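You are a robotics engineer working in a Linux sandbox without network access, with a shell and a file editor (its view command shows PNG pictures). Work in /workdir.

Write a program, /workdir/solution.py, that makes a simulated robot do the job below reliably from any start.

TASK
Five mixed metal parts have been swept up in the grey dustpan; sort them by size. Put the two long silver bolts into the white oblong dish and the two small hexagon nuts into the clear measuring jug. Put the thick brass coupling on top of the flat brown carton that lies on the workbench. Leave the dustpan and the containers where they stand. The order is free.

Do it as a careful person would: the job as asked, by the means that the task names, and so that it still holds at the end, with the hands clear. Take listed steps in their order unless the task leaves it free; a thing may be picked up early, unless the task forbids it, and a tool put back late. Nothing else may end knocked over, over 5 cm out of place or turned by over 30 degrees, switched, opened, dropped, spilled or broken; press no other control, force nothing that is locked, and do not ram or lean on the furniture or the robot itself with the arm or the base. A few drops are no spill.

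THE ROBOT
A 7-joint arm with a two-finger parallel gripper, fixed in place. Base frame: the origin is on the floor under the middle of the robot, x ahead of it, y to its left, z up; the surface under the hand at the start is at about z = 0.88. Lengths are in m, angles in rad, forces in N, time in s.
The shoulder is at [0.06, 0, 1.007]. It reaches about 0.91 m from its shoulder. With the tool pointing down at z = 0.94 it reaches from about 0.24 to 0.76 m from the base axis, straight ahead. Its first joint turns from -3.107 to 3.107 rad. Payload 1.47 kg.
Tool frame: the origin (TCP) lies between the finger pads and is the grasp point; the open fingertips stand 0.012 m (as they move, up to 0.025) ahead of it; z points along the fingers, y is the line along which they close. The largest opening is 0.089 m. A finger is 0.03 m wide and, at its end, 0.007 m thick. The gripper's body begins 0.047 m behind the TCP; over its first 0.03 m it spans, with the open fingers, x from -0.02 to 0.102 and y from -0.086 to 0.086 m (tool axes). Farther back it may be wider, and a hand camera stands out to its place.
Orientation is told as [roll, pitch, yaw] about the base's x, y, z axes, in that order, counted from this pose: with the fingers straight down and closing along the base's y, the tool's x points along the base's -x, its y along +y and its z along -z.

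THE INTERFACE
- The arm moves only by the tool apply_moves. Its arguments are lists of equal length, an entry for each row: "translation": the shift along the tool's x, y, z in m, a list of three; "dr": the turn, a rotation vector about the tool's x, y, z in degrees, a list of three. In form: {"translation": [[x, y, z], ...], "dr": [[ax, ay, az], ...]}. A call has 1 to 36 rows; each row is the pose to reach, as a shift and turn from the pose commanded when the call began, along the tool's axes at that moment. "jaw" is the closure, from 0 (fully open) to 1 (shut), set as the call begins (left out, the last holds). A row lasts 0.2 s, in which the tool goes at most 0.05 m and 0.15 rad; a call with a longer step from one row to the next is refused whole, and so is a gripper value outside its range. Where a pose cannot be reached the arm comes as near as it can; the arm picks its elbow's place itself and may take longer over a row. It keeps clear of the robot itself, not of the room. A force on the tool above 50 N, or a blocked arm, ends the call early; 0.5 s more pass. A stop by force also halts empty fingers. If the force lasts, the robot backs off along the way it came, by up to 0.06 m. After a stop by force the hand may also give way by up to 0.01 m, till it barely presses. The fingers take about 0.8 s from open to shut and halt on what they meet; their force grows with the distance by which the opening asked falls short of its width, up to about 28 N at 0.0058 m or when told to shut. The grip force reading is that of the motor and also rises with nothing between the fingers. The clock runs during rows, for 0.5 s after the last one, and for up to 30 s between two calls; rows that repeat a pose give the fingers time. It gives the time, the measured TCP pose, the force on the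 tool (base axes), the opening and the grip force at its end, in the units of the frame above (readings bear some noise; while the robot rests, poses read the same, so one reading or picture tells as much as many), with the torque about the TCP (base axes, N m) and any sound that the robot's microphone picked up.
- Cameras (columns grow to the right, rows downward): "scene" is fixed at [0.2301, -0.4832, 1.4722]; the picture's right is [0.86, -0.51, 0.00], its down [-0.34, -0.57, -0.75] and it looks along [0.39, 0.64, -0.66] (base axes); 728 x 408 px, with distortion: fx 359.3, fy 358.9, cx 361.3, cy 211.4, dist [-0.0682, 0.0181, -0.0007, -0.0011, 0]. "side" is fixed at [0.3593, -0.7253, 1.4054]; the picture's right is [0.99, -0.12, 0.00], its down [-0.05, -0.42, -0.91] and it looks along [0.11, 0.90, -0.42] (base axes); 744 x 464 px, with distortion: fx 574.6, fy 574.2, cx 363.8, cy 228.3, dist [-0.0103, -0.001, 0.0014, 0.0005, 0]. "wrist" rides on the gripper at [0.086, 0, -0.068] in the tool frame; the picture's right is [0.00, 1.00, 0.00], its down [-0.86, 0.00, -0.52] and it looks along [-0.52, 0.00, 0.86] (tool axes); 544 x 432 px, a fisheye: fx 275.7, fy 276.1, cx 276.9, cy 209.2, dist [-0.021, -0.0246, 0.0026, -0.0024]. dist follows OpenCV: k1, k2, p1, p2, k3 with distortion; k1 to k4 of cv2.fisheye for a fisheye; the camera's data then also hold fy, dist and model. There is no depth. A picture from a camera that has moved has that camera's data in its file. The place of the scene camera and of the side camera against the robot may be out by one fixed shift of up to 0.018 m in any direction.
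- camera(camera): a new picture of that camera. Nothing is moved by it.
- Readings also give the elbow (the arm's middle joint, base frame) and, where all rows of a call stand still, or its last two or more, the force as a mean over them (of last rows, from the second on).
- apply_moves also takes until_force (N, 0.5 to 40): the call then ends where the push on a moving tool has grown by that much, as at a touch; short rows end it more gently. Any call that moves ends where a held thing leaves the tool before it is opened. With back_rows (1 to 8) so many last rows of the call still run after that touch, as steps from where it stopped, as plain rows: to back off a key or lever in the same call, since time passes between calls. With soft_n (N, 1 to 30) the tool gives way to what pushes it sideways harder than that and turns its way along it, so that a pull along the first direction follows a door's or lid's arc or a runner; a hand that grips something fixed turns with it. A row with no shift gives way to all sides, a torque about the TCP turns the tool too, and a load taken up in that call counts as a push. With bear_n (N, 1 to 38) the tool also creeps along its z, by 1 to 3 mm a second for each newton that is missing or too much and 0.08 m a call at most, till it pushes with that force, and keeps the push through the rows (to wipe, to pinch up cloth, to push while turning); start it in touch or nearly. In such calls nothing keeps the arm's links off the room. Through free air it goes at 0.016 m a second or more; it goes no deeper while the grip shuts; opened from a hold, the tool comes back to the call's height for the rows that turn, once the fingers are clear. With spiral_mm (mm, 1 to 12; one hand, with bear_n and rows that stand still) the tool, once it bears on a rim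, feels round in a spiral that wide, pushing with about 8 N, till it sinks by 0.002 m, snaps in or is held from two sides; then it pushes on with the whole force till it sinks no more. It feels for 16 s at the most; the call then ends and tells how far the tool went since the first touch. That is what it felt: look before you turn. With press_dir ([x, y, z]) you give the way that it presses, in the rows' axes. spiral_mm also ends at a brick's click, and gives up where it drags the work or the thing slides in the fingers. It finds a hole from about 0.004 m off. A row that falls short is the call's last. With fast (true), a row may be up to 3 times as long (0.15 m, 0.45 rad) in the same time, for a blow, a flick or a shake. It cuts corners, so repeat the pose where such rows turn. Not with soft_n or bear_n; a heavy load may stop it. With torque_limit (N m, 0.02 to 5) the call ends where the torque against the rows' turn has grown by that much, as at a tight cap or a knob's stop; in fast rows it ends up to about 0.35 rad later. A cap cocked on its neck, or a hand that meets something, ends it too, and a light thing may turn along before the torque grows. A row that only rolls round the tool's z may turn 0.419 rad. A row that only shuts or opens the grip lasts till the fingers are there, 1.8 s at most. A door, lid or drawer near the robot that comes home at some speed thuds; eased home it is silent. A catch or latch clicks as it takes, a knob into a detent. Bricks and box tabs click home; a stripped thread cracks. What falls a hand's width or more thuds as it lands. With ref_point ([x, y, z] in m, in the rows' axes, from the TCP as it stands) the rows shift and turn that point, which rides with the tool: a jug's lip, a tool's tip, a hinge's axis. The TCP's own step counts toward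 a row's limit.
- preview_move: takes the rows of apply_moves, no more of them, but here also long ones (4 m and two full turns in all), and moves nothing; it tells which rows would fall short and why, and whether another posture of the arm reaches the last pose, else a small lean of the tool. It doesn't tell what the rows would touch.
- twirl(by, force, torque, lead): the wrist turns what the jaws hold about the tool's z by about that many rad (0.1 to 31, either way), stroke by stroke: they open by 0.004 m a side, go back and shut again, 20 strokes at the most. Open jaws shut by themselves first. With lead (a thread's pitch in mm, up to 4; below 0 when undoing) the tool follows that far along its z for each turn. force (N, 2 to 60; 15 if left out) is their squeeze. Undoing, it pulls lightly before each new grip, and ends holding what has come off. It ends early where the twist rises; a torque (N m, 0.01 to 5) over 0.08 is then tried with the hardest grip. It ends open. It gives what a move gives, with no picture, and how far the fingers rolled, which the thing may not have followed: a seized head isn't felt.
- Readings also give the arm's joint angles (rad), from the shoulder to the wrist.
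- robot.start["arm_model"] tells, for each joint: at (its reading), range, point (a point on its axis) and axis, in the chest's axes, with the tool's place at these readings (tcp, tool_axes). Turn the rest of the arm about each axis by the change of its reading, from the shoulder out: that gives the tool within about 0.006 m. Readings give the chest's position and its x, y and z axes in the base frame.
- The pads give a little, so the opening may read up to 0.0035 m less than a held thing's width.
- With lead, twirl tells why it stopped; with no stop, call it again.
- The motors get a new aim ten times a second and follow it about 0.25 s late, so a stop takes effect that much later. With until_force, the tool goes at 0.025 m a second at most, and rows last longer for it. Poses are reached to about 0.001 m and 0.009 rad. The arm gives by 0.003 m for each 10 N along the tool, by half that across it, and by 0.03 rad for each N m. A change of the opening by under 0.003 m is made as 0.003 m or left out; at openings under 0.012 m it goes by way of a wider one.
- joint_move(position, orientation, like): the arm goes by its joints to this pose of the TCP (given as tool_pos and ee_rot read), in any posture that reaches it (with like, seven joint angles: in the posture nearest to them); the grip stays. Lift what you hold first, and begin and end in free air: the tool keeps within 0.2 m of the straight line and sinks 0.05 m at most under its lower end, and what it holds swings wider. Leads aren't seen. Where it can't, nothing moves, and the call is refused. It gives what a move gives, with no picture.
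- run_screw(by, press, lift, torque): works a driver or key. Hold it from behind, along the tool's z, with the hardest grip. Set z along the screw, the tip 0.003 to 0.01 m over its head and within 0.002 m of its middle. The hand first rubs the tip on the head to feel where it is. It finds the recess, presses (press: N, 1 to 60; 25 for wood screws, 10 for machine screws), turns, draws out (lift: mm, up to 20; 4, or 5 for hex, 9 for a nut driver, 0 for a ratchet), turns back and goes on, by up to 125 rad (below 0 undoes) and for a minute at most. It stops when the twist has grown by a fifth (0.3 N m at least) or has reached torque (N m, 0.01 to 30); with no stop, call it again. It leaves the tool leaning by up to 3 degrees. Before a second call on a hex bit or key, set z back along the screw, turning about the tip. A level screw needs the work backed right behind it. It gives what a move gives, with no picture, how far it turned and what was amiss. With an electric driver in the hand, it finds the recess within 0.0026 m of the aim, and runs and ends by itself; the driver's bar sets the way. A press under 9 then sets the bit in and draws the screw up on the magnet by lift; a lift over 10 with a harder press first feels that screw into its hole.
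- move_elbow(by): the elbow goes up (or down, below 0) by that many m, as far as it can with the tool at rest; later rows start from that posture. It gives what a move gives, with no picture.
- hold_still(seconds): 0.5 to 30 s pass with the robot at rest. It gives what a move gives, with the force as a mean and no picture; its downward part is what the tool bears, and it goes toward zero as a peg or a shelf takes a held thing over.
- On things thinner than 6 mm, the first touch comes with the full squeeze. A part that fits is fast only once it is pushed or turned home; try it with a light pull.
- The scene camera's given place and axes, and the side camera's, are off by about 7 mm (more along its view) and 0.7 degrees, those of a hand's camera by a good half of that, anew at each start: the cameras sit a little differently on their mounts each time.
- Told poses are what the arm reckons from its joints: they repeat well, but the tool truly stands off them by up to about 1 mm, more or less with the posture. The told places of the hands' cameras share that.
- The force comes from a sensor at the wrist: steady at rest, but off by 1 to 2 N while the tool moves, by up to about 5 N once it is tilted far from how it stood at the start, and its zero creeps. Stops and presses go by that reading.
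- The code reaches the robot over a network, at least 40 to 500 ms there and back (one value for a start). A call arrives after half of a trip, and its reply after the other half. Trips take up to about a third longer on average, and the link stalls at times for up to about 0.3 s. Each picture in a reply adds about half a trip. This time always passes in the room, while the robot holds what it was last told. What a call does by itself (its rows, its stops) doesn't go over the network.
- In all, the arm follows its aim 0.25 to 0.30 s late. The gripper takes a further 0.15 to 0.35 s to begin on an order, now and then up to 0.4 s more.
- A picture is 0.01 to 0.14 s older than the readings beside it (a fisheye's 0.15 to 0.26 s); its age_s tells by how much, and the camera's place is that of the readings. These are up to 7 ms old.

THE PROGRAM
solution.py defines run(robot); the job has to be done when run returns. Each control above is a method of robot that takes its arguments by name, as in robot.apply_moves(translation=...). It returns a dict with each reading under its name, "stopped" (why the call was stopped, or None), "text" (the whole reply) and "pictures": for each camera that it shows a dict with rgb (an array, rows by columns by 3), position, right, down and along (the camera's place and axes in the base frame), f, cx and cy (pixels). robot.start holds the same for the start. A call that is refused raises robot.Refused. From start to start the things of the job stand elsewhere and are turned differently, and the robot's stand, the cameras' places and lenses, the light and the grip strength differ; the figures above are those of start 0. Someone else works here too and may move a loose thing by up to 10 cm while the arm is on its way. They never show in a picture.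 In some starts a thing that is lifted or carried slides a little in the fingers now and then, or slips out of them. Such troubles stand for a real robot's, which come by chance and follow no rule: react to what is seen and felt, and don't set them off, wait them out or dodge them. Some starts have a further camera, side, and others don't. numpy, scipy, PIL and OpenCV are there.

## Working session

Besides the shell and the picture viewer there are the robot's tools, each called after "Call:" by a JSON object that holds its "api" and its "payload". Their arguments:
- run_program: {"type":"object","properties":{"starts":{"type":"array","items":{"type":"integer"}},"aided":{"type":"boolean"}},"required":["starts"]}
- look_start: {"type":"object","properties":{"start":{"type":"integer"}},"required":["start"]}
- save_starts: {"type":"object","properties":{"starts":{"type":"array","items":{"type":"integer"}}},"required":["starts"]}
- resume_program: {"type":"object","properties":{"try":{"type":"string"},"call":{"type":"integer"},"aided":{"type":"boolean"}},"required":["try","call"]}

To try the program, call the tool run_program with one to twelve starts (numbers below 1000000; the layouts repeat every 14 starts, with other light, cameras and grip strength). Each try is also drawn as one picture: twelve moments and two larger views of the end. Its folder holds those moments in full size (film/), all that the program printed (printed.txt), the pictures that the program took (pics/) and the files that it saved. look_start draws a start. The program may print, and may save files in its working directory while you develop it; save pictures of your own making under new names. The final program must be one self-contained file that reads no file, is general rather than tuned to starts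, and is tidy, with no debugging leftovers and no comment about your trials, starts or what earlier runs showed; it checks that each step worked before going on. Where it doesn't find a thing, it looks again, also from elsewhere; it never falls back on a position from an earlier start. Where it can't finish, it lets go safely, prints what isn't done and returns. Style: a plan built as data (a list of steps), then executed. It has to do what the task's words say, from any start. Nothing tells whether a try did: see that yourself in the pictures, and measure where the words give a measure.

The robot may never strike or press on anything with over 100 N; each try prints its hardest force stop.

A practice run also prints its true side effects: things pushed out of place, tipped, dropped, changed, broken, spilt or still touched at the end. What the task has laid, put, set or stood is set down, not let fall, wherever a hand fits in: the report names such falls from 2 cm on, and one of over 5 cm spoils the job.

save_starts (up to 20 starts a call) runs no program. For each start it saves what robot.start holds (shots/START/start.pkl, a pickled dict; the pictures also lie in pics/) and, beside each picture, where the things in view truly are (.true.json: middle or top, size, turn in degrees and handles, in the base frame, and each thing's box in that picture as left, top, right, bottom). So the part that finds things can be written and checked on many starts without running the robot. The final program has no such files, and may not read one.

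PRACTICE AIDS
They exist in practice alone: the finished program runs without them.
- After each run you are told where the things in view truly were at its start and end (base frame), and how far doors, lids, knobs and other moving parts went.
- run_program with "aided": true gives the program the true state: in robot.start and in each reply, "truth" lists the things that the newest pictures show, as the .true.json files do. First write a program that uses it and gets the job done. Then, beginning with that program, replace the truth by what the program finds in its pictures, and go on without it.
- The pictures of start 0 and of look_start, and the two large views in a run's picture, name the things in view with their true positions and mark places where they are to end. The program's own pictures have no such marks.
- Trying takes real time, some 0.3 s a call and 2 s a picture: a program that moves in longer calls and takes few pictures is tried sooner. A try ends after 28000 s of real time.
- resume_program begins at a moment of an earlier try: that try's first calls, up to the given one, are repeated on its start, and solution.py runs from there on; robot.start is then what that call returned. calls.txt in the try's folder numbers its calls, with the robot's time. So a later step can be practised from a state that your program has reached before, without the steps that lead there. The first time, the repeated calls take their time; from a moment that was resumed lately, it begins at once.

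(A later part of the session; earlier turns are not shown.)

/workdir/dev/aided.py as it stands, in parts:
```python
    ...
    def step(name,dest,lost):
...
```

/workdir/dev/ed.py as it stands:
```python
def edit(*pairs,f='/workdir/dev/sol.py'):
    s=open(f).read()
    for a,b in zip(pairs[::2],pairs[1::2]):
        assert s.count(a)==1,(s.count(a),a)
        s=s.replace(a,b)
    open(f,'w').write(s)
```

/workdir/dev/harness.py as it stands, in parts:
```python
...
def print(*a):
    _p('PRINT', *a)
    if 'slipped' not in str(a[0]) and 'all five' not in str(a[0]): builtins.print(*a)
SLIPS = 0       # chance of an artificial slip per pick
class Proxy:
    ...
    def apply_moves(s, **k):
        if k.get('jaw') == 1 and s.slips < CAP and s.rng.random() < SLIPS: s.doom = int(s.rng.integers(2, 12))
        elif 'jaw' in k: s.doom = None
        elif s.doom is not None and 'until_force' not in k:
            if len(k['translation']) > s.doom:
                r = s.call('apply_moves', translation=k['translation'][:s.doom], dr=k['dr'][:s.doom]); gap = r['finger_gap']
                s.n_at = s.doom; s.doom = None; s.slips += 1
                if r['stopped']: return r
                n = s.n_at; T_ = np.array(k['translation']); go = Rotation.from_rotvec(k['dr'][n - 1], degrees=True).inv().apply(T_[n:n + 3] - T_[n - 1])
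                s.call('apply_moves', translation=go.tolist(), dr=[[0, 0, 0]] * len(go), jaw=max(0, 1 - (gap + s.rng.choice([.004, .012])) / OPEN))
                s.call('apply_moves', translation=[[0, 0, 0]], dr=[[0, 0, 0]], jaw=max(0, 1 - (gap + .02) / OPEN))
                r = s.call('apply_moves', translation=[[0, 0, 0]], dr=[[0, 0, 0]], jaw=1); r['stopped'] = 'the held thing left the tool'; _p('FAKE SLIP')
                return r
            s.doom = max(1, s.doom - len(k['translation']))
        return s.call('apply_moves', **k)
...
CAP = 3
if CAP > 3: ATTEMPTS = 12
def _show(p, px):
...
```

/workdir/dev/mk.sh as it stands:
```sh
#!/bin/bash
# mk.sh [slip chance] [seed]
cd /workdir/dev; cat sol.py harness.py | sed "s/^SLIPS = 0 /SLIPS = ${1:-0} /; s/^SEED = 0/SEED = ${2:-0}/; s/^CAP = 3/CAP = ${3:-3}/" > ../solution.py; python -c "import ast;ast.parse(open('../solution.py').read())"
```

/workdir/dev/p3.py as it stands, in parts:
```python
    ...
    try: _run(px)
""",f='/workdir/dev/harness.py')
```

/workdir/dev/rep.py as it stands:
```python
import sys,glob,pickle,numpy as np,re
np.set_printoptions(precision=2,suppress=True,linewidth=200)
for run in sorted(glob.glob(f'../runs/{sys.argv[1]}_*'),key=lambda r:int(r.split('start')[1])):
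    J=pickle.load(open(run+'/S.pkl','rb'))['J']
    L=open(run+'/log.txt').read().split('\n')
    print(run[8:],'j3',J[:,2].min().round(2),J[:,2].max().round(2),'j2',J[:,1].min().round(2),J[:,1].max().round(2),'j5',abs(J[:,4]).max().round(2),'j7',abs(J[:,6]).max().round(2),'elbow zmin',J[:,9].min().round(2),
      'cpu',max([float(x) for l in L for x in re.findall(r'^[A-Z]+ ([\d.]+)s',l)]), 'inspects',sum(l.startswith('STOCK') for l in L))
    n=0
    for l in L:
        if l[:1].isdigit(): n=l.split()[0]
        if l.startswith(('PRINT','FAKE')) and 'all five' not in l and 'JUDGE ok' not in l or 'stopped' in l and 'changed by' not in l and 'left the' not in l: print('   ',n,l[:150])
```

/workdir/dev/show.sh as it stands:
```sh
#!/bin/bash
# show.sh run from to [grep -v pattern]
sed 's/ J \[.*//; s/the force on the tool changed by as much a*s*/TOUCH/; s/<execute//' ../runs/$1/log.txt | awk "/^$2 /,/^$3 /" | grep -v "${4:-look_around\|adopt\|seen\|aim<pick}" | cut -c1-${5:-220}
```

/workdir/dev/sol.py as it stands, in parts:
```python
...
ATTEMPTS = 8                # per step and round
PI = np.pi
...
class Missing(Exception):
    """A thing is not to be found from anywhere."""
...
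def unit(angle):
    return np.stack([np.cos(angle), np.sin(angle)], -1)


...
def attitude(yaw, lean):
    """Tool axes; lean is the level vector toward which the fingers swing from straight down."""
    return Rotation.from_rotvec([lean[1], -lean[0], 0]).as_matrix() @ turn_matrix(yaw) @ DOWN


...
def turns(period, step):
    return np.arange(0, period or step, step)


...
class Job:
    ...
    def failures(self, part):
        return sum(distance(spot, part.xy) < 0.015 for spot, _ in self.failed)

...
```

```bash
cd /workdir/dev && python rep.py 020;  ./show.sh 020_start15 1 300 'look_around\|adopt\|seen\|^[0-9]* \(PIC\|joint\|move_\)\|travel\|lower\|RELEA\|until_force.: 5' 200 | head -50
```

```text
020_start15 j3 -0.88 1.16 j2 -0.87 0.85 j5 0.78 j7 2.12 elbow zmin 1.17 cpu 10.2 inspects 38
    163 PRINT bolt: the hand finds no room around the bolt
CAL [0. 0. 0. 0. 0. 0.]
STOCK 3.3s 
STOCK 4.3s nut@jug[ 0.459 -0.229] y0.00 s0.94 e2; hose clip@None[ 0.324 -0.218] y0.00 s0.96 e4; nutE@None[ 0.432 -0.178] y0.00 s0.90 e8
STOCK 4.1s nut@jug[ 0.459 -0.229] y0.00 s0.94 e2; hose clip@None[ 0.324 -0.218] y0.00 s0.96 e4; nutE@None[ 0.432 -0.178] y0.00 s0.90 e8
STOCK 3.6s nut@None[ 0.422 -0.181] y0.00 s0.99 e5; nut@jug[ 0.459 -0.229] y0.00 s0.94 e2; hose clip@None[ 0.321 -0.216] y0.00 s0.96 e3
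STOCK 3.3s nut@jug[ 0.456 -0.23 ] y0.00 s0.91 e5; hose clip@None[ 0.322 -0.22 ] y0.00 s0.92 e2
STOCK 3.7s nut@jug[ 0.459 -0.231] y0.00 s0.93 e2; nut@None[ 0.425 -0.184] y0.00 s0.88 e3; hose clip@None[ 0.322 -0.22 ] y0.00 s0.92 e2
STOCK 7.4s nut@jug[ 0.459 -0.231] y0.00 s0.93 e2; nut@None[ 0.425 -0.184] y0.00 s0.88 e3; hose clip@None[ 0.322 -0.22 ] y0.00 s0.92 e0
STOCK 7.7s nut@jug[ 0.459 -0.231] y0.00 s0.93 e2; nut@None[ 0.425 -0.184] y0.00 s0.88 e3; hose clip@None[ 0.322 -0.22 ] y0.00 s0.92 e2
STOCK 10.1s coupling@carton[0.531 0.403] y1.60 s0.73 e1; nut@jug[ 0.459 -0.231] y0.00 s0.93 e2; nut@None[ 0.425 -0.184] y0.00 s0.88 e3; hose clip@None[ 0.322 -0.22 ] y0.00 s0.92 e0
GRASP 0.0s coupling@carton[0.531 0.403] y1.60 s0.73 e1 (array([0.5312, 0.4028, 0.9556]), array([4.03, 0.  , 0.  ]), 0.051)
63 apply pick<attempt 1 {'jaw': 0.43} [0.5188, 0.414, 1.1095] [1.57 0.15 0.  ]  [-0.2, 0.4, -0.2] 0.0511 1294.4
GRASP 0.0s coupling@carton[0.53 0.4 ] y1.52 s0.72 e5 (array([0.5302, 0.3998, 0.9556]), array([3.96, 0.  , 0.  ]), 0.051)
68 apply pick<attempt 9 {'until_force': 3} [0.5299, 0.3999, 0.9552] [3.96 0.   0.  ]  [0.1, 0.1, 0.1] 0.0511 1308.4
69 apply pick<attempt 1 {'jaw': 1.0} [0.5299, 0.3998, 0.9552] [3.96 0.   0.  ]  [-0.1, -0.1, 0.1] 0.0307 1310.5
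70 apply pick<attempt 3 {} [0.5291, 0.4001, 0.9759] [3.96 0.   0.  ]  [-0.2, 0.0, -1.7] 0.0307 1311.8
77 apply set_down<attempt 1 {'jaw': 0.5} [0.5333, 0.4073, 0.9569] [ 3.98 -0.01  0.  ]  [-0.2, -0.2, -0.6] 0.0449 1326.0
STOCK 3.6s coupling@carton[0.531 0.41 ] y1.52 s0.71 e2; nut@jug[ 0.459 -0.229] y0.00 s0.95 e2; hose clip@None[ 0.324 -0.219] y0.00 s0.96 e4; nutE@None[ 0.433 -0.182] y0.00 s0.91 e7
STOCK 3.8s coupling@carton[0.531 0.41 ] y1.52 s0.71 e2; nut@jug[ 0.459 -0.229] y0.00 s0.95 e2; hose clip@None[ 0.324 -0.219] y0.00 s0.96 e4; nutE@None[ 0.433 -0.182] y0.00 s0.91 e7
STOCK 5.5s coupling@carton[0.531 0.41 ] y1.52 s0.71 e2; nut@jug[ 0.459 -0.229] y0.00 s0.95 e2; hose clip@None[ 0.324 -0.219] y0.00 s0.96 e4; nutE@None[ 0.433 -0.182] y0.00 s0.91 e7
STOCK 5.2s coupling@carton[0.531 0.41 ] y1.52 s0.71 e2; nut@None[ 0.422 -0.181] y0.00 s0.99 e5; nut@jug[ 0.459 -0.229] y0.00 s0.95 e2; hose clip@None[ 0.321 -0.216] y0.00 s0.96 e3
STOCK 4.2s coupling@carton[0.531 0.41 ] y1.52 s0.71 e2; nut@None[ 0.423 -0.184] y0.00 s0.99 e4; nut@jug[ 0.456 -0.23 ] y0.00 s0.91 e5; hose clip@None[ 0.321 -0.221] y0.00 s0.93 e3
STOCK 3.1s coupling@carton[0.531 0.41 ] y1.52 s0.71 e2; nut@jug[ 0.458 -0.23 ] y0.00 s0.92 e3; hose clip@None[ 0.321 -0.221] y0.00 s0.93 e3
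STOCK 6.4s coupling@carton[0.531 0.41 ] y1.52 s0.71 e2; nut@jug[ 0.458 -0.23 ] y0.00 s0.92 e3; hose clip@None[ 0.321 -0.221] y0.00 s0.93 e3
STOCK 8.1s coupling@carton[0.531 0.41 ] y1.52 s0.71 e2; nut@jug[ 0.458 -0.23 ] y0.00 s0.92 e3; hose clip@None[ 0.321 -0.221] y0.00 s0.93 e0
STOCK 9.6s coupling@carton[0.531 0.41 ] y1.52 s0.71 e2; nut@jug[ 0.458 -0.23 ] y0.00 s0.92 e3; hose clip@None[ 0.321 -0.221] y0.00 s0.93 e3
STOCK 7.9s coupling@carton[0.532 0.411] y1.60 s0.74 e1; nut@jug[ 0.458 -0.23 ] y0.00 s0.92 e3; hose clip@None[ 0.321 -0.221] y0.00 s0.93 e0
STOCK 4.1s coupling@carton[0.532 0.411] y1.60 s0.74 e1; nut@jug[ 0.458 -0.23 ] y0.00 s0.92 e3; bolt@dish[ 0.755 -0.067] y0.32 s0.98 e5; bolt@dish[ 0.763 -0.175] y0.80 s0.92 e7; hose clip@None[ 0.321 -
GRASP 0.2s bolt@dish[ 0.763 -0.175] y0.80 s0.92 e7 None
NUDGE 0.7s bolt@dish[ 0.763 -0.175] y0.80 s0.92 e7 (array([ 0.7709, -0.1702,  0.9278]), array([ 0.7843, -0.1379,  0.9278]), array([ 3.77,  0.34, -0.21]))
152 apply nudge<attempt 1 {'jaw': 1.0} [0.7032, -0.0662, 1.1098] [ 1.57  0.19 -0.  ]  [-0.2, -0.3, -0.3] 0.0 1528.8
NUDGE 1.0s bolt@dish[ 0.76  -0.181] y0.88 s0.92 e8 (array([ 0.7658, -0.1814,  0.9291]), array([ 0.7905, -0.1567,  0.9291]), array([ 3.39,  0.34, -0.2 ]))
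156 apply nudge<attempt 18 {'until_force': 4} [0.7613, -0.1777, 0.943] [ 3.39  0.35 -0.21]  [-0.9, 0.2, 0.1] 0.0 1541.7
157 apply nudge<attempt 16 {'until_force': 3} [0.7661, -0.1816, 0.9209] [ 3.39  0.35 -0.21]  [-0.3, -0.2, 0.2] 0.0 1545.7
STOCK 3.9s coupling@carton[0.532 0.411] y1.60 s0.74 e1; nut@jug[ 0.458 -0.23 ] y0.00 s0.92 e3; bolt@dish[ 0.759 -0.071] y0.32 s0.96 e5; bolt@dish[ 0.761 -0.181] y0.80 s0.93 e7; hose clip@None[ 0.321 -
GRASP 0.2s bolt@dish[ 0.761 -0.181] y0.80 s0.93 e7 None
NUDGE 0.6s bolt@dish[ 0.761 -0.181] y0.80 s0.93 e7 None
PRINT bolt: the hand finds no room around the bolt
STOCK 6.2s coupling@carton[0.532 0.411] y1.60 s0.74 e1; nut@jug[ 0.458 -0.23 ] y0.00 s0.92 e3; bolt@dish[ 0.756 -0.072] y0.32 s0.97 e7; hose clip@None[ 0.321 -0.221] y0.00 s0.93 e3
GRASP 0.0s bolt@dish[ 0.756 -0.072] y0.32 s0.97 e7 (array([ 0.7503, -0.0734,  0.9134]), array([3.57, 0.23, 0.1 ]), 0.032)
170 apply pick<attempt 1 {'jaw': 0.64} [0.6718, -0.1518, 1.1097] [ 4.71  0.15 -0.  ]  [-0.7, -0.4, 0.0] 0.0319 1581.1
GRASP 0.0s bolt@dish[ 0.762 -0.068] y0.40 s0.97 e2 (array([ 0.7566, -0.0698,  0.9134]), array([3.64, 0.22, 0.12]), 0.032)
175 apply pick<attempt 9 {'until_force': 3} [0.7567, -0.0697, 0.9134] [3.64 0.22 0.12]  [-0.6, 0.1, -0.2] 0.0319 1592.7
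176 apply pick<attempt 1 {'jaw': 1.0} [0.757, -0.0701, 0.915] [3.64 0.22 0.12]  [-0.4, -0.8, 2.5] 0.0096 1594.2
177 apply pick<attempt 3 {} [0.752, -0.0719, 0.9328] [3.65 0.22 0.12]  [-0.5, 0.0, -0.4] 0.0096 1595.5
184 apply set_down<attempt 1 {'jaw': 0.73} [0.7421, 0.0007, 0.9186] [ 3.45  0.12 -0.  ]  [-0.3, 0.0, 0.0] 0.0235 1617.5
STOCK 4.9s coupling@carton[0.532 0.411] y1.60 s0.74 e1; nut@jug[ 0.458 -0.23 ] y0.00 s0.92 e3; bolt@dish[0.735 0.002] y0.32 s0.92 e7; hose clip@None[ 0.321 -0.221] y0.00 s0.93 e3
STOCK 3.7s coupling@carton[0.532 0.411] y1.60 s0.74 e1; nut@jug[ 0.459 -0.228] y0.00 s0.94 e3; bolt@dish[0.735 0.002] y0.32 s0.92 e7; hose clip@None[ 0.323 -0.218] y0.00 s0.95 e3; nutE@None[ 0.431 -0.
STOCK 3.1s coupling@carton[0.532 0.411] y1.60 s0.74 e1; nut@jug[ 0.459 -0.228] y0.00 s0.94 e3; bolt@dish[0.735 0.002] y0.32 s0.92 e7; hose clip@None[ 0.323 -0.218] y0.00 s0.95 e3; nutE@None[ 0.431 -0.
STOCK 5.0s coupling@carton[0.532 0.411] y1.60 s0.74 e1; nut@None[ 0.427 -0.181] y0.00 s0.99 e2; bolt@dish[0.735 0.002] y0.32 s0.92 e7; hose clip@None[ 0.323 -0.218] y0.00 s0.95 e3
```

```bash
cd /workdir/dev && ./show.sh 020_start15 200 304 'look_around\|adopt\|seen\|^[0-9]* \(PIC\|joint\|move_\)\|travel\|lower\|RELEA\|until_force.: 5\|STOCK' 200 | head -50; cat > p6.py <<'EOF'
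from ed import edit
edit("""    @property
    def weight(self):
        return -self.state['contact_force'][2]

""","",
"""    def set_gap(self, gap):""","""    def weigh(self):
        self.state = self.robot.hold_still(seconds=0.5)
        return -self.state['contact_force'][2]

    def set_gap(self, gap):""",
"tare = arm.weight","tare = arm.weigh()","arm.weight - tare","arm.weigh() - tare",
"""                return fallen[-1] if step.goal != 'jug' and self.failures(fallen[-1]) < 2 else None
""","""                if step.goal != 'jug' and self.failures(fallen[-1]) < 3:
                    return fallen[-1]
                print(f'a {step.part} fell into its place and is left there')
                return None
""")
EOF
python p6.py && ./mk.sh 0 0 3
```

```text
GRASP 0.7s nut@None[ 0.423 -0.181] y0.00 s0.99 e4 (array([ 0.4234, -0.1787,  0.9106]), array([ 5.17,  0.22, -0.45]), 0.038)
281 apply pick<attempt 1 {'jaw': 0.57} [0.3947, -0.0834, 1.1096] [ 1.57 -0.   -0.  ]  [-0.5, -0.2, 0.3] 0.0384 1870.6
GRASP 0.9s nut@None[ 0.423 -0.181] y0.00 s0.98 e4 (array([ 0.4229, -0.1794,  0.9106]), array([ 5.43,  0.33, -0.38]), 0.038)
286 apply pick<attempt 9 {'until_force': 3} [0.4225, -0.1791, 0.9106] [ 5.43  0.33 -0.38]  [-0.5, -0.1, 0.1] 0.0384 1887.8
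287 apply pick<attempt 1 {'jaw': 1.0} [0.4227, -0.1803, 0.9109] [ 5.43  0.33 -0.38]  [-0.7, 0.0, -0.2] 0.0187 1889.3
288 apply pick<attempt 3 {} [0.4208, -0.1698, 0.9279] [ 5.41  0.33 -0.38]  [-1.1, -0.5, -0.1] 0.0187 1890.6
294 apply set_down<attempt 1 {'jaw': 0.63} [0.47, -0.2671, 1.0039] [ 5.13 -0.01 -0.  ]  [-0.6, -0.4, 0.2] 0.0324 1906.2
```

Call:
{"api": "resume_program", "payload": {"try": "014_start18", "call": 272, "aided": true}}

```text
start 18: the program ran to its end; ended at 1800 s after 448 calls; force stops 0; side effects: pipe coupling was dropped, not set down; brass coupling was let fall 9 cm into its place; picture: runs/021_start18/film.png
truly, at the start (base frame, m): bolt middle [0.48, -0.013, 0.892], turned -90.0 degrees; soaking dish middle [0.76, -0.115, 0.922], turned 40.0 degrees; bolt middle [0.36, -0.013, 0.892], turned -90.0 degrees; nut middle [0.44, -0.063, 0.888], turned -90.0 degrees; measuring jug middle [0.365, -0.39, 0.952], turned 92.0 degrees; nut middle [0.41, 0.007, 0.888], turned -90.0 degrees; brass coupling middle [0.39, -0.063, 0.898], turned -90.0 degrees; water panel carton middle [0.551, 0.397, 0.905], turned 0.0 degrees; dustpan middle [0.42, 0.025, 0.912], turned -90.0 degrees; power switch middle [0.664, -0.395, 1.126], turned to 0.0 degrees (shut 0.0, open 70.0); hose clip middle [0.32, -0.263, 0.886], turned -90.0 degrees; humidity dial middle [0.665, -0.435, 1.228], turned to 0.0 degrees (shut 0.0, open 270.0); water valve lever middle [0.556, -0.425, 0.945], turned to 0.0 degrees (shut 0.0, open 90.0); blower switch middle [0.664, -0.475, 1.126], turned to 0.0 degrees (shut 0.0, open 70.0)
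truly, at the end (base frame, m): bolt middle [0.717, -0.167, 0.893], turned -53.0 degrees; soaking dish middle [0.76, -0.115, 0.922], turned 40.0 degrees; bolt middle [0.763, -0.119, 0.891], turned 116.0 degrees; nut middle [0.365, -0.403, 0.888], turned -87.0 degrees; measuring jug middle [0.365, -0.391, 0.952], turned 92.0 degrees; nut middle [0.347, -0.417, 0.888], turned 157.0 degrees; brass coupling middle [0.484, 0.091, 0.893], turned 180.0 degrees; water panel carton middle [0.551, 0.397, 0.905], turned 0.0 degrees; carton flap middle [0.377, 0.397, 0.904], turned to -0.0 degrees (shut 0.0, open 170.0)
truly, parts that move: power switch turns from 0 (shut) to 70 (open) degrees: 0 at the start, 0 to 0 on the way, 0 at the end; humidity dial turns from 0 (shut) to 270 (open) degrees: 0 at the start, 0 to 0 on the way, 0 at the end; water valve lever turns from 0 (shut) to 90 (open) degrees: 0 at the start, 0 to 0 on the way, 0 at the end; blower switch turns from 0 (shut) to 70 (open) degrees: 0 at the start, 0 to 0 on the way, 0 at the end; carton flap turns from 0 (shut) to 170 (open) degrees: -0 at the start, -0 to -0 on the way, -0 at the end; humidifier door turns from 0 (shut) to 112 (open) degrees: 0.1 at the start, 0.1 to 0.1 on the way, 0.1 at the end; tuck tongue turns from 0 (shut) to 95 (open) degrees: -0 at the start, -0 to -0 on the way, -0 at the end
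coupling: the fingers met something beside the coupling
coupling: the fingers met something beside the coupling
coupling: the fingers met something beside the coupling
coupling: the fingers met something beside the coupling
a nut fell into its place and is left there
coupling: the fingers met something beside the coupling
coupling: the fingers met something beside the coupling
no coupling is to be found
NOT DONE: coupling to the carton
WRONG brass coupling [0.484, 0.091, 0.893]
JUDGE FAIL 4
calls 442 pics 172 time 1793.0 fake 0
```

```bash
cd /workdir/dev && python rep.py 021;  ./show.sh 021_start18 1 900 'look_around\|adopt\|seen\|^[0-9]* \(PIC\|joint\|move_\)\|travel\|lower\|RELEA\|until_force.: 5\|STOCK\|jaw.: 0' 170 | head -70
```

```text
021_start18 j3 -0.84 1.23 j2 -1.16 0.85 j5 0.66 j7 2.26 elbow zmin 1.16 cpu 9.9 inspects 50
    97 PRINT coupling: the fingers met something beside the coupling
    109 PRINT coupling: the fingers met something beside the coupling
    134 PRINT coupling: the fingers met something beside the coupling
    145 PRINT coupling: the fingers met something beside the coupling
    290 PRINT a nut fell into its place and is left there
    303 PRINT coupling: the fingers met something beside the coupling
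    314 PRINT coupling: the fingers met something beside the coupling
    435 PRINT no coupling is to be found
    442 PRINT NOT DONE: coupling to the carton
    442 PRINT WRONG brass coupling [0.484, 0.091, 0.893]
    442 PRINT JUDGE FAIL 4
CAL [0. 0. 0. 0. 0. 0.]
GRASP 0.4s coupling@None[0.458 0.093] y0.00 s0.82 e5 None
NUDGE 0.8s coupling@None[0.458 0.093] y0.00 s0.82 e5 (array([0.4599, 0.1028, 0.9336]), array([0.4846, 0.1276, 0.9336]), array([ 1.32, -0.1 ,  0.17]))
64 apply nudge<attempt 1 {'jaw': 1.0} [0.529, 0.1005, 1.1092] [ 4.71 -0.    0.  ]  [0.0, 0.2, -0.2] 0.0 856.1
NUDGE 1.0s coupling@None[0.458 0.093] y0.00 s0.82 e5 (array([0.4599, 0.1028, 0.9336]), array([0.4846, 0.1276, 0.9336]), array([ 1.32, -0.1 ,  0.17]))
68 apply nudge<attempt 18 {'until_force': 4} [0.4624, 0.1001, 0.9484] [ 1.32 -0.1   0.18]  [0.1, 0.0, 0.2] 0.0 869.8
69 apply nudge<attempt 16 {'until_force': 3} [0.4598, 0.1025, 0.9263] [ 1.32 -0.11  0.17] stopped in row 16: TOUCH [-0.1, 0.2, 0.4] 0.0 873.8
70 apply nudge<attempt 9 {'until_force': 8} [0.4852, 0.127, 0.9257] [ 1.28 -0.1   0.17]  [0.2, -0.3, -0.2] 0.0 876.2
GRASP 0.3s coupling@None[0.46  0.087] y0.00 s0.78 e6 None
NUDGE 0.8s coupling@None[0.46  0.087] y0.00 s0.78 e6 (array([0.4621, 0.0972, 0.9336]), array([0.4868, 0.122 , 0.9336]), array([ 4.48, -0.1 ,  0.17]))
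77 apply nudge<attempt 1 {'jaw': 1.0} [0.4573, 0.093, 1.1101] [4.71 0.   0.  ]  [-0.1, 0.3, -0.4] 0.0 891.7
NUDGE 0.8s coupling@None[0.45  0.087] y0.00 s0.65 e9 (array([0.4598, 0.0902, 0.9336]), array([0.4921, 0.1036, 0.9336]), array([ 2.92,  0.11, -0.17]))
81 apply nudge<attempt 18 {'until_force': 4} [0.4575, 0.092, 0.9482] [ 2.92  0.1  -0.17]  [0.5, 0.1, 0.0] 0.0 903.3
82 apply nudge<attempt 16 {'until_force': 3} [0.4597, 0.0909, 0.9307] [ 2.92  0.1  -0.17] stopped in row 15: TOUCH [-0.1, -0.1, 0.6] 0.0 906.9
83 apply nudge<attempt 9 {'until_force': 8} [0.4924, 0.1042, 0.9308] [ 2.91  0.1  -0.17]  [-0.1, -0.3, 3.6] 0.0 909.3
GRASP 0.3s coupling@None[0.483 0.094] y0.00 s0.82 e4 (array([0.4827, 0.0943, 0.9033]), array([4.49, 0.  , 0.  ]), 0.074)
GRASP 0.3s coupling@None[0.48  0.096] y0.00 s0.81 e7 (array([0.4827, 0.0959, 0.9033]), array([4.49, 0.  , 0.  ]), 0.068)
95 hold_ pick<attempt 0 {} [0.4826, 0.0958, 1.0029] [ 4.49 -0.   -0.  ]  [0.2, -0.4, 0.0] 0.0684 932.8
97 apply pick<attempt 9 {'until_force': 3} [0.4832, 0.0971, 0.9134] [4.49 0.   0.  ] stopped in row 8: TOUCH [0.2, 0.0, 0.1] 0.0684 938.5
PRINT coupling: the fingers met something beside the coupling
GRASP 0.3s coupling@None[0.483 0.094] y0.00 s0.69 e3 (array([0.4829, 0.094 , 0.9033]), array([4.49, 0.  , 0.  ]), 0.074)
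GRASP 0.3s coupling@None[0.482 0.095] y0.00 s0.80 e4 (array([0.4819, 0.0946, 0.9033]), array([4.49, 0.  , 0.  ]), 0.074)
108 hold_ pick<attempt 0 {} [0.4819, 0.095, 1.0036] [4.49 0.   0.  ]  [-0.1, -0.1, -0.1] 0.0744 962.1
PRINT coupling: the fingers met something beside the coupling
GRASP 0.3s coupling@None[0.484 0.094] y0.00 s0.68 e3 (array([0.4839, 0.0942, 0.9033]), array([4.49, 0.  , 0.  ]), 0.074)
NUDGE 0.7s coupling@None[0.484 0.094] y0.00 s0.68 e3 (array([0.4861, 0.1052, 0.9339]), array([0.4995, 0.1375, 0.9339]), array([ 4.08, -0.1 ,  0.17]))
116 apply nudge<attempt 1 {'jaw': 1.0} [0.4824, 0.0945, 1.1103] [ 1.57  0.   -0.  ]  [0.2, -0.1, -0.2] 0.0 981.4
NUDGE 0.8s coupling@None[0.488 0.097] y0.00 s0.65 e8 (array([0.4903, 0.1083, 0.9339]), array([0.5037, 0.1406, 0.9339]), array([ 4.07, -0.1 ,  0.17]))
120 apply nudge<attempt 17 {'until_force': 4} [0.4924, 0.1057, 0.9487] [ 4.07 -0.11  0.18]  [0.1, 0.0, 0.3] 0.0 993.4
121 apply nudge<attempt 16 {'until_force': 3} [0.4912, 0.1081, 0.9295] [ 4.08 -0.1   0.17] stopped in row 16: TOUCH [0.0, 0.1, 0.2] 0.0 997.3
122 apply nudge<attempt 9 {'until_force': 8} [0.5043, 0.1402, 0.9286] [ 4.02 -0.09  0.18]  [0.1, 0.0, -0.1] 0.0 999.7
GRASP 0.3s coupling@None[0.485 0.094] y0.08 s0.72 e3 (array([0.4851, 0.0936, 0.9033]), array([4.58, 0.  , 0.  ]), 0.074)
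GRASP 0.3s coupling@None[0.482 0.094] y3.12 s0.80 e4 (array([0.4821, 0.0942, 0.9033]), array([4.47, 0.  , 0.  ]), 0.074)
133 hold_ pick<attempt 0 {} [0.4819, 0.0939, 1.0042] [ 4.48  0.01 -0.  ]  [0.2, -0.1, -0.4] 0.0735 1024.4
PRINT coupling: the fingers met something beside the coupling
GRASP 0.3s coupling@None[0.485 0.094] y0.00 s0.70 e3 (array([0.4847, 0.0941, 0.9033]), array([4.49, 0.  , 0.  ]), 0.074)
GRASP 0.3s coupling@None[0.482 0.095] y3.12 s0.78 e4 (array([0.4817, 0.0946, 0.9033]), array([4.47, 0.  , 0.  ]), 0.074)
144 hold_ pick<attempt 0 {} [0.482, 0.0946, 1.0035] [ 4.47 -0.   -0.  ]  [0.2, 0.1, -0.1] 0.0735 1049.8
PRINT coupling: the fingers met something beside the coupling
GRASP 0.3s coupling@None[0.485 0.093] y0.08 s0.71 e2 (array([0.485 , 0.0926, 0.9033]), array([4.58, 0.  , 0.  ]), 0.074)
NUDGE 0.7s coupling@None[0.485 0.093] y0.08 s0.71 e2 (array([0.4872, 0.1037, 0.9339]), array([0.5006, 0.136 , 0.9339]), array([ 4.08, -0.1 ,  0.17]))
152 apply nudge<attempt 1 {'jaw': 1.0} [0.482, 0.0964, 1.1099] [ 1.57  0.   -0.  ]  [0.0, 0.0, -0.2] 0.0 1068.7
NUDGE 0.7s coupling@None[0.487 0.097] y0.00 s0.66 e7 (array([0.4894, 0.1078, 0.9339]), array([0.5028, 0.1401, 0.9339]), array([ 4.07, -0.1 ,  0.17]))
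156 apply nudge<attempt 17 {'until_force': 4} [0.4915, 0.106, 0.9485] [ 4.08 -0.11  0.17]  [0.1, 0.0, 0.1] 0.0 1080.6
157 apply nudge<attempt 16 {'until_force': 3} [0.491, 0.1079, 0.9295] [ 4.07 -0.11  0.17] stopped in row 16: TOUCH [-0.4, 0.2, 0.6] 0.0 1084.4
158 apply nudge<attempt 9 {'until_force': 8} [0.5029, 0.1397, 0.9288] [ 4.01 -0.09  0.18]  [0.0, -0.4, 0.3] 0.0 1086.9
GRASP 0.0s bolt@dish[ 0.752 -0.137] y2.32 s0.97 e6 (array([ 0.7478, -0.1325,  0.9134]), array([ 2.51,  0.2 , -0.15]), 0.032)
GRASP 0.0s bolt@dish[ 0.755 -0.144] y2.32 s0.97 e7 (array([ 0.7509, -0.1396,  0.9134]), array([ 2.52,  0.2 , -0.15]), 0.032)
239 hold_ pick<attempt 0 {} [0.7338, -0.1214, 1.0108] [ 2.5   0.2  -0.15]  [-0.2, 0.1, -0.3] 0.0321 1281.9
241 apply pick<attempt 9 {'until_force': 3} [0.7511, -0.1396, 0.9136] [ 2.52  0.2  -0.14]  [0.0, 0.2, -0.2] 0.0321 1288.0
242 apply pick<attempt 1 {'jaw': 1.0} [0.751, -0.1398, 0.9135] [ 2.52  0.2  -0.15]  [0.2, 0.2, -0.3] 0.0099 1289.4
243 apply pick<attempt 3 {} [0.748, -0.136, 0.9328] [ 2.52  0.2  -0.15]  [0.1, 0.0, -0.8] 0.0099 1290.6
244 hold_ pick<attempt 0 {} [0.7479, -0.1362, 0.933] [ 2.52  0.2  -0.15]  [-0.1, 0.0, -0.8] 0.0099 1291.7
GRASP 0.0s bolt@dish[ 0.708 -0.164] y2.24 s0.97 e5 (array([ 0.7042, -0.1596,  0.9134]), array([ 2.48,  0.2 , -0.15]), 0.032)
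GRASP 0.0s bolt@dish[ 0.717 -0.17 ] y2.24 s0.98 e6 (array([ 0.7133, -0.1657,  0.9134]), array([ 2.49,  0.2 , -0.15]), 0.032)
258 hold_ pick<attempt 0 {} [0.6975, -0.1458, 1.01] [ 2.46  0.19 -0.16]  [0.3, 0.4, -0.5] 0.0315 1332.9
260 apply pick<attempt 9 {'until_force': 3} [0.7138, -0.166, 0.9133] [ 2.49  0.2  -0.15]  [-0.2, 0.1, 0.0] 0.0315 1339.0
261 apply pick<attempt 1 {'jaw': 1.0} [0.7133, -0.166, 0.914] [ 2.49  0.2  -0.15]  [0.0, 0.2, -0.2] 0.0096 1340.2
262 apply pick<attempt 3 {} [0.7102, -0.1616, 0.9322] [ 2.49  0.2  -0.15]  [0.0, 0.1, -0.6] 0.0096 1341.4
263 hold_ pick<attempt 0 {} [0.7103, -0.1617, 0.9326] [ 2.49  0.2  -0.15]  [0.2, 0.0, -0.4] 0.0096 1342.5
GRASP 1.3s nutE@None[ 0.352 -0.247] y0.00 s0.94 e2 (array([ 0.3673, -0.2427,  0.9094]), array([ 4.07, -0.15, -0.2 ]), 0.038)
GRASP 1.3s nutE@None[ 0.355 -0.242] y0.00 s0.94 e6 (array([ 0.3616, -0.2353,  0.9065]), array([1.45, 0.  , 0.  ]), 0.038)
277 hold_ pick<attempt 0 {} [0.3611, -0.2354, 1.0065] [ 1.45  0.   -0.  ]  [-0.2, 0.0, 0.0] 0.0384 1380.3
279 apply pick<attempt 9 {'until_force': 3} [0.362, -0.2357, 0.9073] [ 1.44  0.   -0.  ]  [0.2, -0.1, -0.4] 0.0384 1386.5
280 apply pick<attempt 1 {'jaw': 1.0} [0.3623, -0.2357, 0.9082] [ 1.45  0.   -0.  ]  [0.5, 0.1, 2.1] 0.0081 1388.1
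281 apply pick<attempt 3 {} [0.3622, -0.2355, 0.9275] [ 1.44  0.   -0.  ]  [0.0, -0.1, -0.2] 0.0081 1389.3
282 hold_ pick<attempt 0 {} [0.3621, -0.2355, 0.9273] [ 1.45  0.   -0.  ]  [0.1, 0.1, -0.3] 0.0081 1390.4
PRINT a nut fell into its place and is left there
GRASP 0.3s coupling@None[0.484 0.097] y0.00 s0.81 e6 (array([0.4844, 0.0967, 0.9033]), array([4.49, 0.  , 0.  ]), 0.074)
GRASP 0.3s coupling@None[0.483 0.094] y0.00 s0.83 e3 (array([0.4834, 0.0942, 0.9033]), array([4.49, 0.  , 0.  ]), 0.074)
```

```bash
cd /workdir/dev && cat > p7.py <<'EOF'
from ed import edit
edit("""    for yaw, lean, toward in product(turns(2 * PI, PI / 8), (0, 0.2, 0.4, 0.6), unit(turns(2 * PI, PI / 4))):
        axes = attitude(yaw, lean * toward)
""","""    for turn, lean in product(turns(2 * PI, PI / 8), np.arange(-4, 5) * 0.15):
        axes = attitude(part.yaw + turn, lean * unit(part.yaw + turn + PI / 2))
""",
"cost = 2 * lean + 3 * abs(axes[2, 0]) + 300 * max(0, 0.008 - room) + 0.3 * abs(axes[:2, 1] @ way)",
"cost = 3 * abs(lean) + 150 * np.ptp(part.posture.half) * abs(np.sin(turn)) + 200 * max(0, 0.006 - room)",
"raise Missing(f'no {step.part} is to be found')","raise Missing(f'no {step.part} that can be taken is to be found')")
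EOF
python p7.py && ./mk.sh 0 0 3
```

```text
(no output)
```

Call:
{"api": "resume_program", "payload": {"try": "014_start18", "call": 41, "aided": true}}

```text
start 18: the program ran to its end; ended at 487 s after 167 calls; force stops 0; side effects: none; picture: runs/022_start18/film.png
truly, at the start (base frame, m): bolt middle [0.48, -0.013, 0.892], turned -90.0 degrees; soaking dish middle [0.76, -0.115, 0.922], turned 40.0 degrees; bolt middle [0.36, -0.013, 0.892], turned -90.0 degrees; nut middle [0.44, -0.063, 0.888], turned -90.0 degrees; measuring jug middle [0.365, -0.39, 0.952], turned 92.0 degrees; nut middle [0.41, 0.007, 0.888], turned -90.0 degrees; brass coupling middle [0.39, -0.063, 0.898], turned -90.0 degrees; water panel carton middle [0.551, 0.397, 0.905], turned 0.0 degrees; dustpan middle [0.42, 0.025, 0.912], turned -90.0 degrees; power switch middle [0.664, -0.395, 1.126], turned to 0.0 degrees (shut 0.0, open 70.0); hose clip middle [0.32, -0.263, 0.886], turned -90.0 degrees; humidity dial middle [0.665, -0.435, 1.228], turned to 0.0 degrees (shut 0.0, open 270.0); water valve lever middle [0.556, -0.425, 0.945], turned to 0.0 degrees (shut 0.0, open 90.0); blower switch middle [0.664, -0.475, 1.126], turned to 0.0 degrees (shut 0.0, open 70.0)
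truly, at the end (base frame, m): bolt middle [0.714, -0.165, 0.893], turned -51.0 degrees; soaking dish middle [0.76, -0.115, 0.922], turned 40.0 degrees; bolt middle [0.746, -0.137, 0.893], turned -53.0 degrees; nut middle [0.347, -0.381, 0.888], turned -166.0 degrees; measuring jug middle [0.365, -0.39, 0.952], turned 92.0 degrees; nut middle [0.372, -0.403, 0.888], turned -179.0 degrees; brass coupling middle [0.551, 0.391, 0.943], turned 180.0 degrees; water panel carton middle [0.551, 0.397, 0.905], turned 0.0 degrees; carton flap middle [0.377, 0.397, 0.904], turned to -0.0 degrees (shut 0.0, open 170.0)
truly, parts that move: power switch turns from 0 (shut) to 70 (open) degrees: 0 at the start, 0 to 0 on the way, 0 at the end; humidity dial turns from 0 (shut) to 270 (open) degrees: 0 at the start, 0 to 0 on the way, 0 at the end; water valve lever turns from 0 (shut) to 90 (open) degrees: 0 at the start, 0 to 0 on the way, 0 at the end; blower switch turns from 0 (shut) to 70 (open) degrees: 0 at the start, 0 to 0 on the way, 0 at the end; carton flap turns from 0 (shut) to 170 (open) degrees: -0 at the start, -0 to -0 on the way, -0 at the end; tuck tongue turns from 0 (shut) to 95 (open) degrees: -0 at the start, -0 to -0 on the way, -0 at the end; humidifier door turns from 0 (shut) to 112 (open) degrees: 0.1 at the start, 0.1 to 0.1 on the way, 0.1 at the end
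bolt: the fingers did not close on the bolt alone
JUDGE ok
calls 161 pics 39 time 481.0 fake 0
```

```bash
cd /workdir/dev && python rep.py 022;  ./show.sh 022_start18 1 900 'look_around\|adopt\|seen\|^[0-9]* \(PIC\|joint\|move_\)\|travel\|lower\|RELEA\|until_force.: 5\|STOCK\|jaw.: 0' 170 | head -30
```

```text
022_start18 j3 -0.71 0.34 j2 -0.61 0.72 j5 0.32 j7 1.58 elbow zmin 1.19 cpu 7.7 inspects 6
    74 PRINT bolt: the fingers did not close on the bolt alone
CAL [ 0.0019  0.0035  0.0008 -0.0031  0.0015  0.0004]
GRASP 0.4s coupling@None[0.455 0.09 ] y0.00 s0.82 e3 None
NUDGE 0.3s coupling@None[0.455 0.09 ] y0.00 s0.82 e3 (array([0.4535, 0.0918, 0.9328]), array([0.4782, 0.1166, 0.9328]), array([2.91, 0.03, 0.15]))
20 apply nudge<attempt 1 {'jaw': 1.0} [0.5106, 0.1068, 1.1103] [ 4.71  0.   -0.  ]  [-0.2, 0.1, -0.2] 0.0 159.0
NUDGE 0.4s coupling@None[0.456 0.088] y0.08 s0.87 e1 (array([0.4541, 0.0902, 0.9328]), array([0.4788, 0.1149, 0.9328]), array([3.  , 0.02, 0.15]))
24 apply nudge<attempt 18 {'until_force': 4} [0.4538, 0.0875, 0.9474] [3.01 0.02 0.15]  [-0.1, 0.1, -0.4] 0.0 169.7
25 apply nudge<attempt 16 {'until_force': 3} [0.4543, 0.0897, 0.9319] [3.   0.02 0.15] stopped in row 13: TOUCH [0.1, -0.2, -0.2] 0.0 172.9
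26 apply nudge<attempt 9 {'until_force': 8} [0.479, 0.1143, 0.931] [2.96 0.02 0.14]  [0.3, -0.3, -0.6] 0.0 175.3
GRASP 0.4s coupling@None[0.468 0.093] y0.00 s0.83 e2 None
NUDGE 0.3s coupling@None[0.468 0.093] y0.00 s0.83 e2 (array([0.4664, 0.0948, 0.9328]), array([0.4911, 0.1196, 0.9328]), array([2.91, 0.03, 0.15]))
33 apply nudge<attempt 1 {'jaw': 1.0} [0.4551, 0.0902, 1.1103] [ 4.71  0.   -0.  ]  [0.1, 0.1, -0.4] 0.0 192.7
NUDGE 0.4s coupling@None[0.466 0.091] y0.08 s0.86 e4 (array([0.4639, 0.0932, 0.9328]), array([0.4887, 0.1179, 0.9328]), array([2.99, 0.02, 0.15]))
37 apply nudge<attempt 17 {'until_force': 4} [0.4644, 0.0919, 0.9471] [3.   0.02 0.15]  [0.0, 0.2, -0.3] 0.0 203.2
38 apply nudge<attempt 15 {'until_force': 3} [0.4643, 0.0921, 0.9319] [3.   0.03 0.15] stopped in row 13: TOUCH [-0.3, 0.0, 0.1] 0.0 206.3
39 apply nudge<attempt 9 {'until_force': 8} [0.4889, 0.1172, 0.9313] [2.96 0.03 0.15]  [-0.5, 0.5, 1.5] 0.0 208.7
GRASP 0.3s coupling@None[0.488 0.099] y0.00 s0.87 e1 (array([0.4877, 0.0987, 0.9033]), array([4.49, 0.  , 0.  ]), 0.074)
GRASP 0.5s coupling@None[0.489 0.098] y0.00 s0.80 e2 (array([0.4887, 0.0983, 0.9033]), array([4.49, 0.  , 0.  ]), 0.074)
50 hold_ pick<attempt 0 {} [0.4888, 0.0979, 1.0033] [ 4.49  0.   -0.  ]  [0.1, 0.2, -0.4] 0.0741 230.9
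52 apply pick<attempt 9 {'until_force': 3} [0.4897, 0.0983, 0.9062] [ 4.48 -0.    0.01] stopped in row 9: TOUCH [0.0, 0.1, 0.0] 0.0741 237.4
53 apply pick<attempt 1 {} [0.4884, 0.0988, 0.9113] [ 4.48 -0.    0.01]  [0.0, 0.0, -0.6] 0.0741 238.2
54 apply pick<attempt 1 {'jaw': 1.0} [0.4887, 0.0984, 0.9114] [ 4.49 -0.    0.01]  [0.0, 0.0, -0.2] 0.0519 240.1
55 apply pick<attempt 3 {} [0.4887, 0.0981, 0.9317] [ 4.49 -0.    0.01]  [-0.1, -0.1, -1.3] 0.0519 241.3
56 hold_ pick<attempt 0 {} [0.4887, 0.0981, 0.9313] [ 4.49 -0.    0.01]  [-0.1, -0.2, -1.3] 0.0519 242.3
GRASP 0.0s bolt@pan[ 0.485 -0.01 ] y1.60 s0.92 e1 (array([ 0.4853, -0.0098,  0.91  ]), array([1.62, 0.  , 0.  ]), 0.032)
GRASP 0.0s bolt@pan[ 0.486 -0.015] y1.60 s0.87 e5 (array([ 0.4863, -0.015 ,  0.91  ]), array([1.64, 0.  , 0.  ]), 0.032)
70 hold_ pick<attempt 0 {} [0.4864, -0.0144, 1.0098] [ 1.64 -0.    0.  ]  [-0.1, 0.4, -0.2] 0.0321 273.9
72 apply pick<attempt 9 {'until_force': 3} [0.4862, -0.015, 0.9097] [ 1.63 -0.   -0.  ]  [0.0, 0.3, -0.3] 0.0321 279.9
73 apply pick<attempt 1 {'jaw': 1.0} [0.4862, -0.0151, 0.9097] [ 1.63 -0.   -0.  ]  [-0.2, 0.3, -0.5] 0.0 281.2
PRINT bolt: the fingers did not close on the bolt alone
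GRASP 0.0s bolt@pan[ 0.511 -0.069] y1.68 s0.94 e5 (array([ 0.5082, -0.0689,  0.91  ]), array([1.83, 0.  , 0.  ]), 0.026)
```

```bash
cd /workdir/dev && python - <<'EOF'
from ed import edit
edit("if k.get('jaw') == 1 and s.slips < CAP and s.rng.random() < SLIPS: s.doom = int(s.rng.integers(2, 12))",
"if k.get('jaw') == 1 and s.last['tool_pos'][2] < .98 and s.slips < CAP and s.rng.random() < SLIPS: s.doom = int(s.rng.integers(4, 20))",
"elif s.doom is not None and 'until_force' not in k:","elif s.doom is not None and 'until_force' not in k and s.last['finger_gap'] > .004:",
"if CAP > 3: ATTEMPTS = 12","if CAP > 3: ATTEMPTS = 14",f='/workdir/dev/harness.py')
EOF
./mk.sh 0.6 1 10
```

```text
(no output)
```

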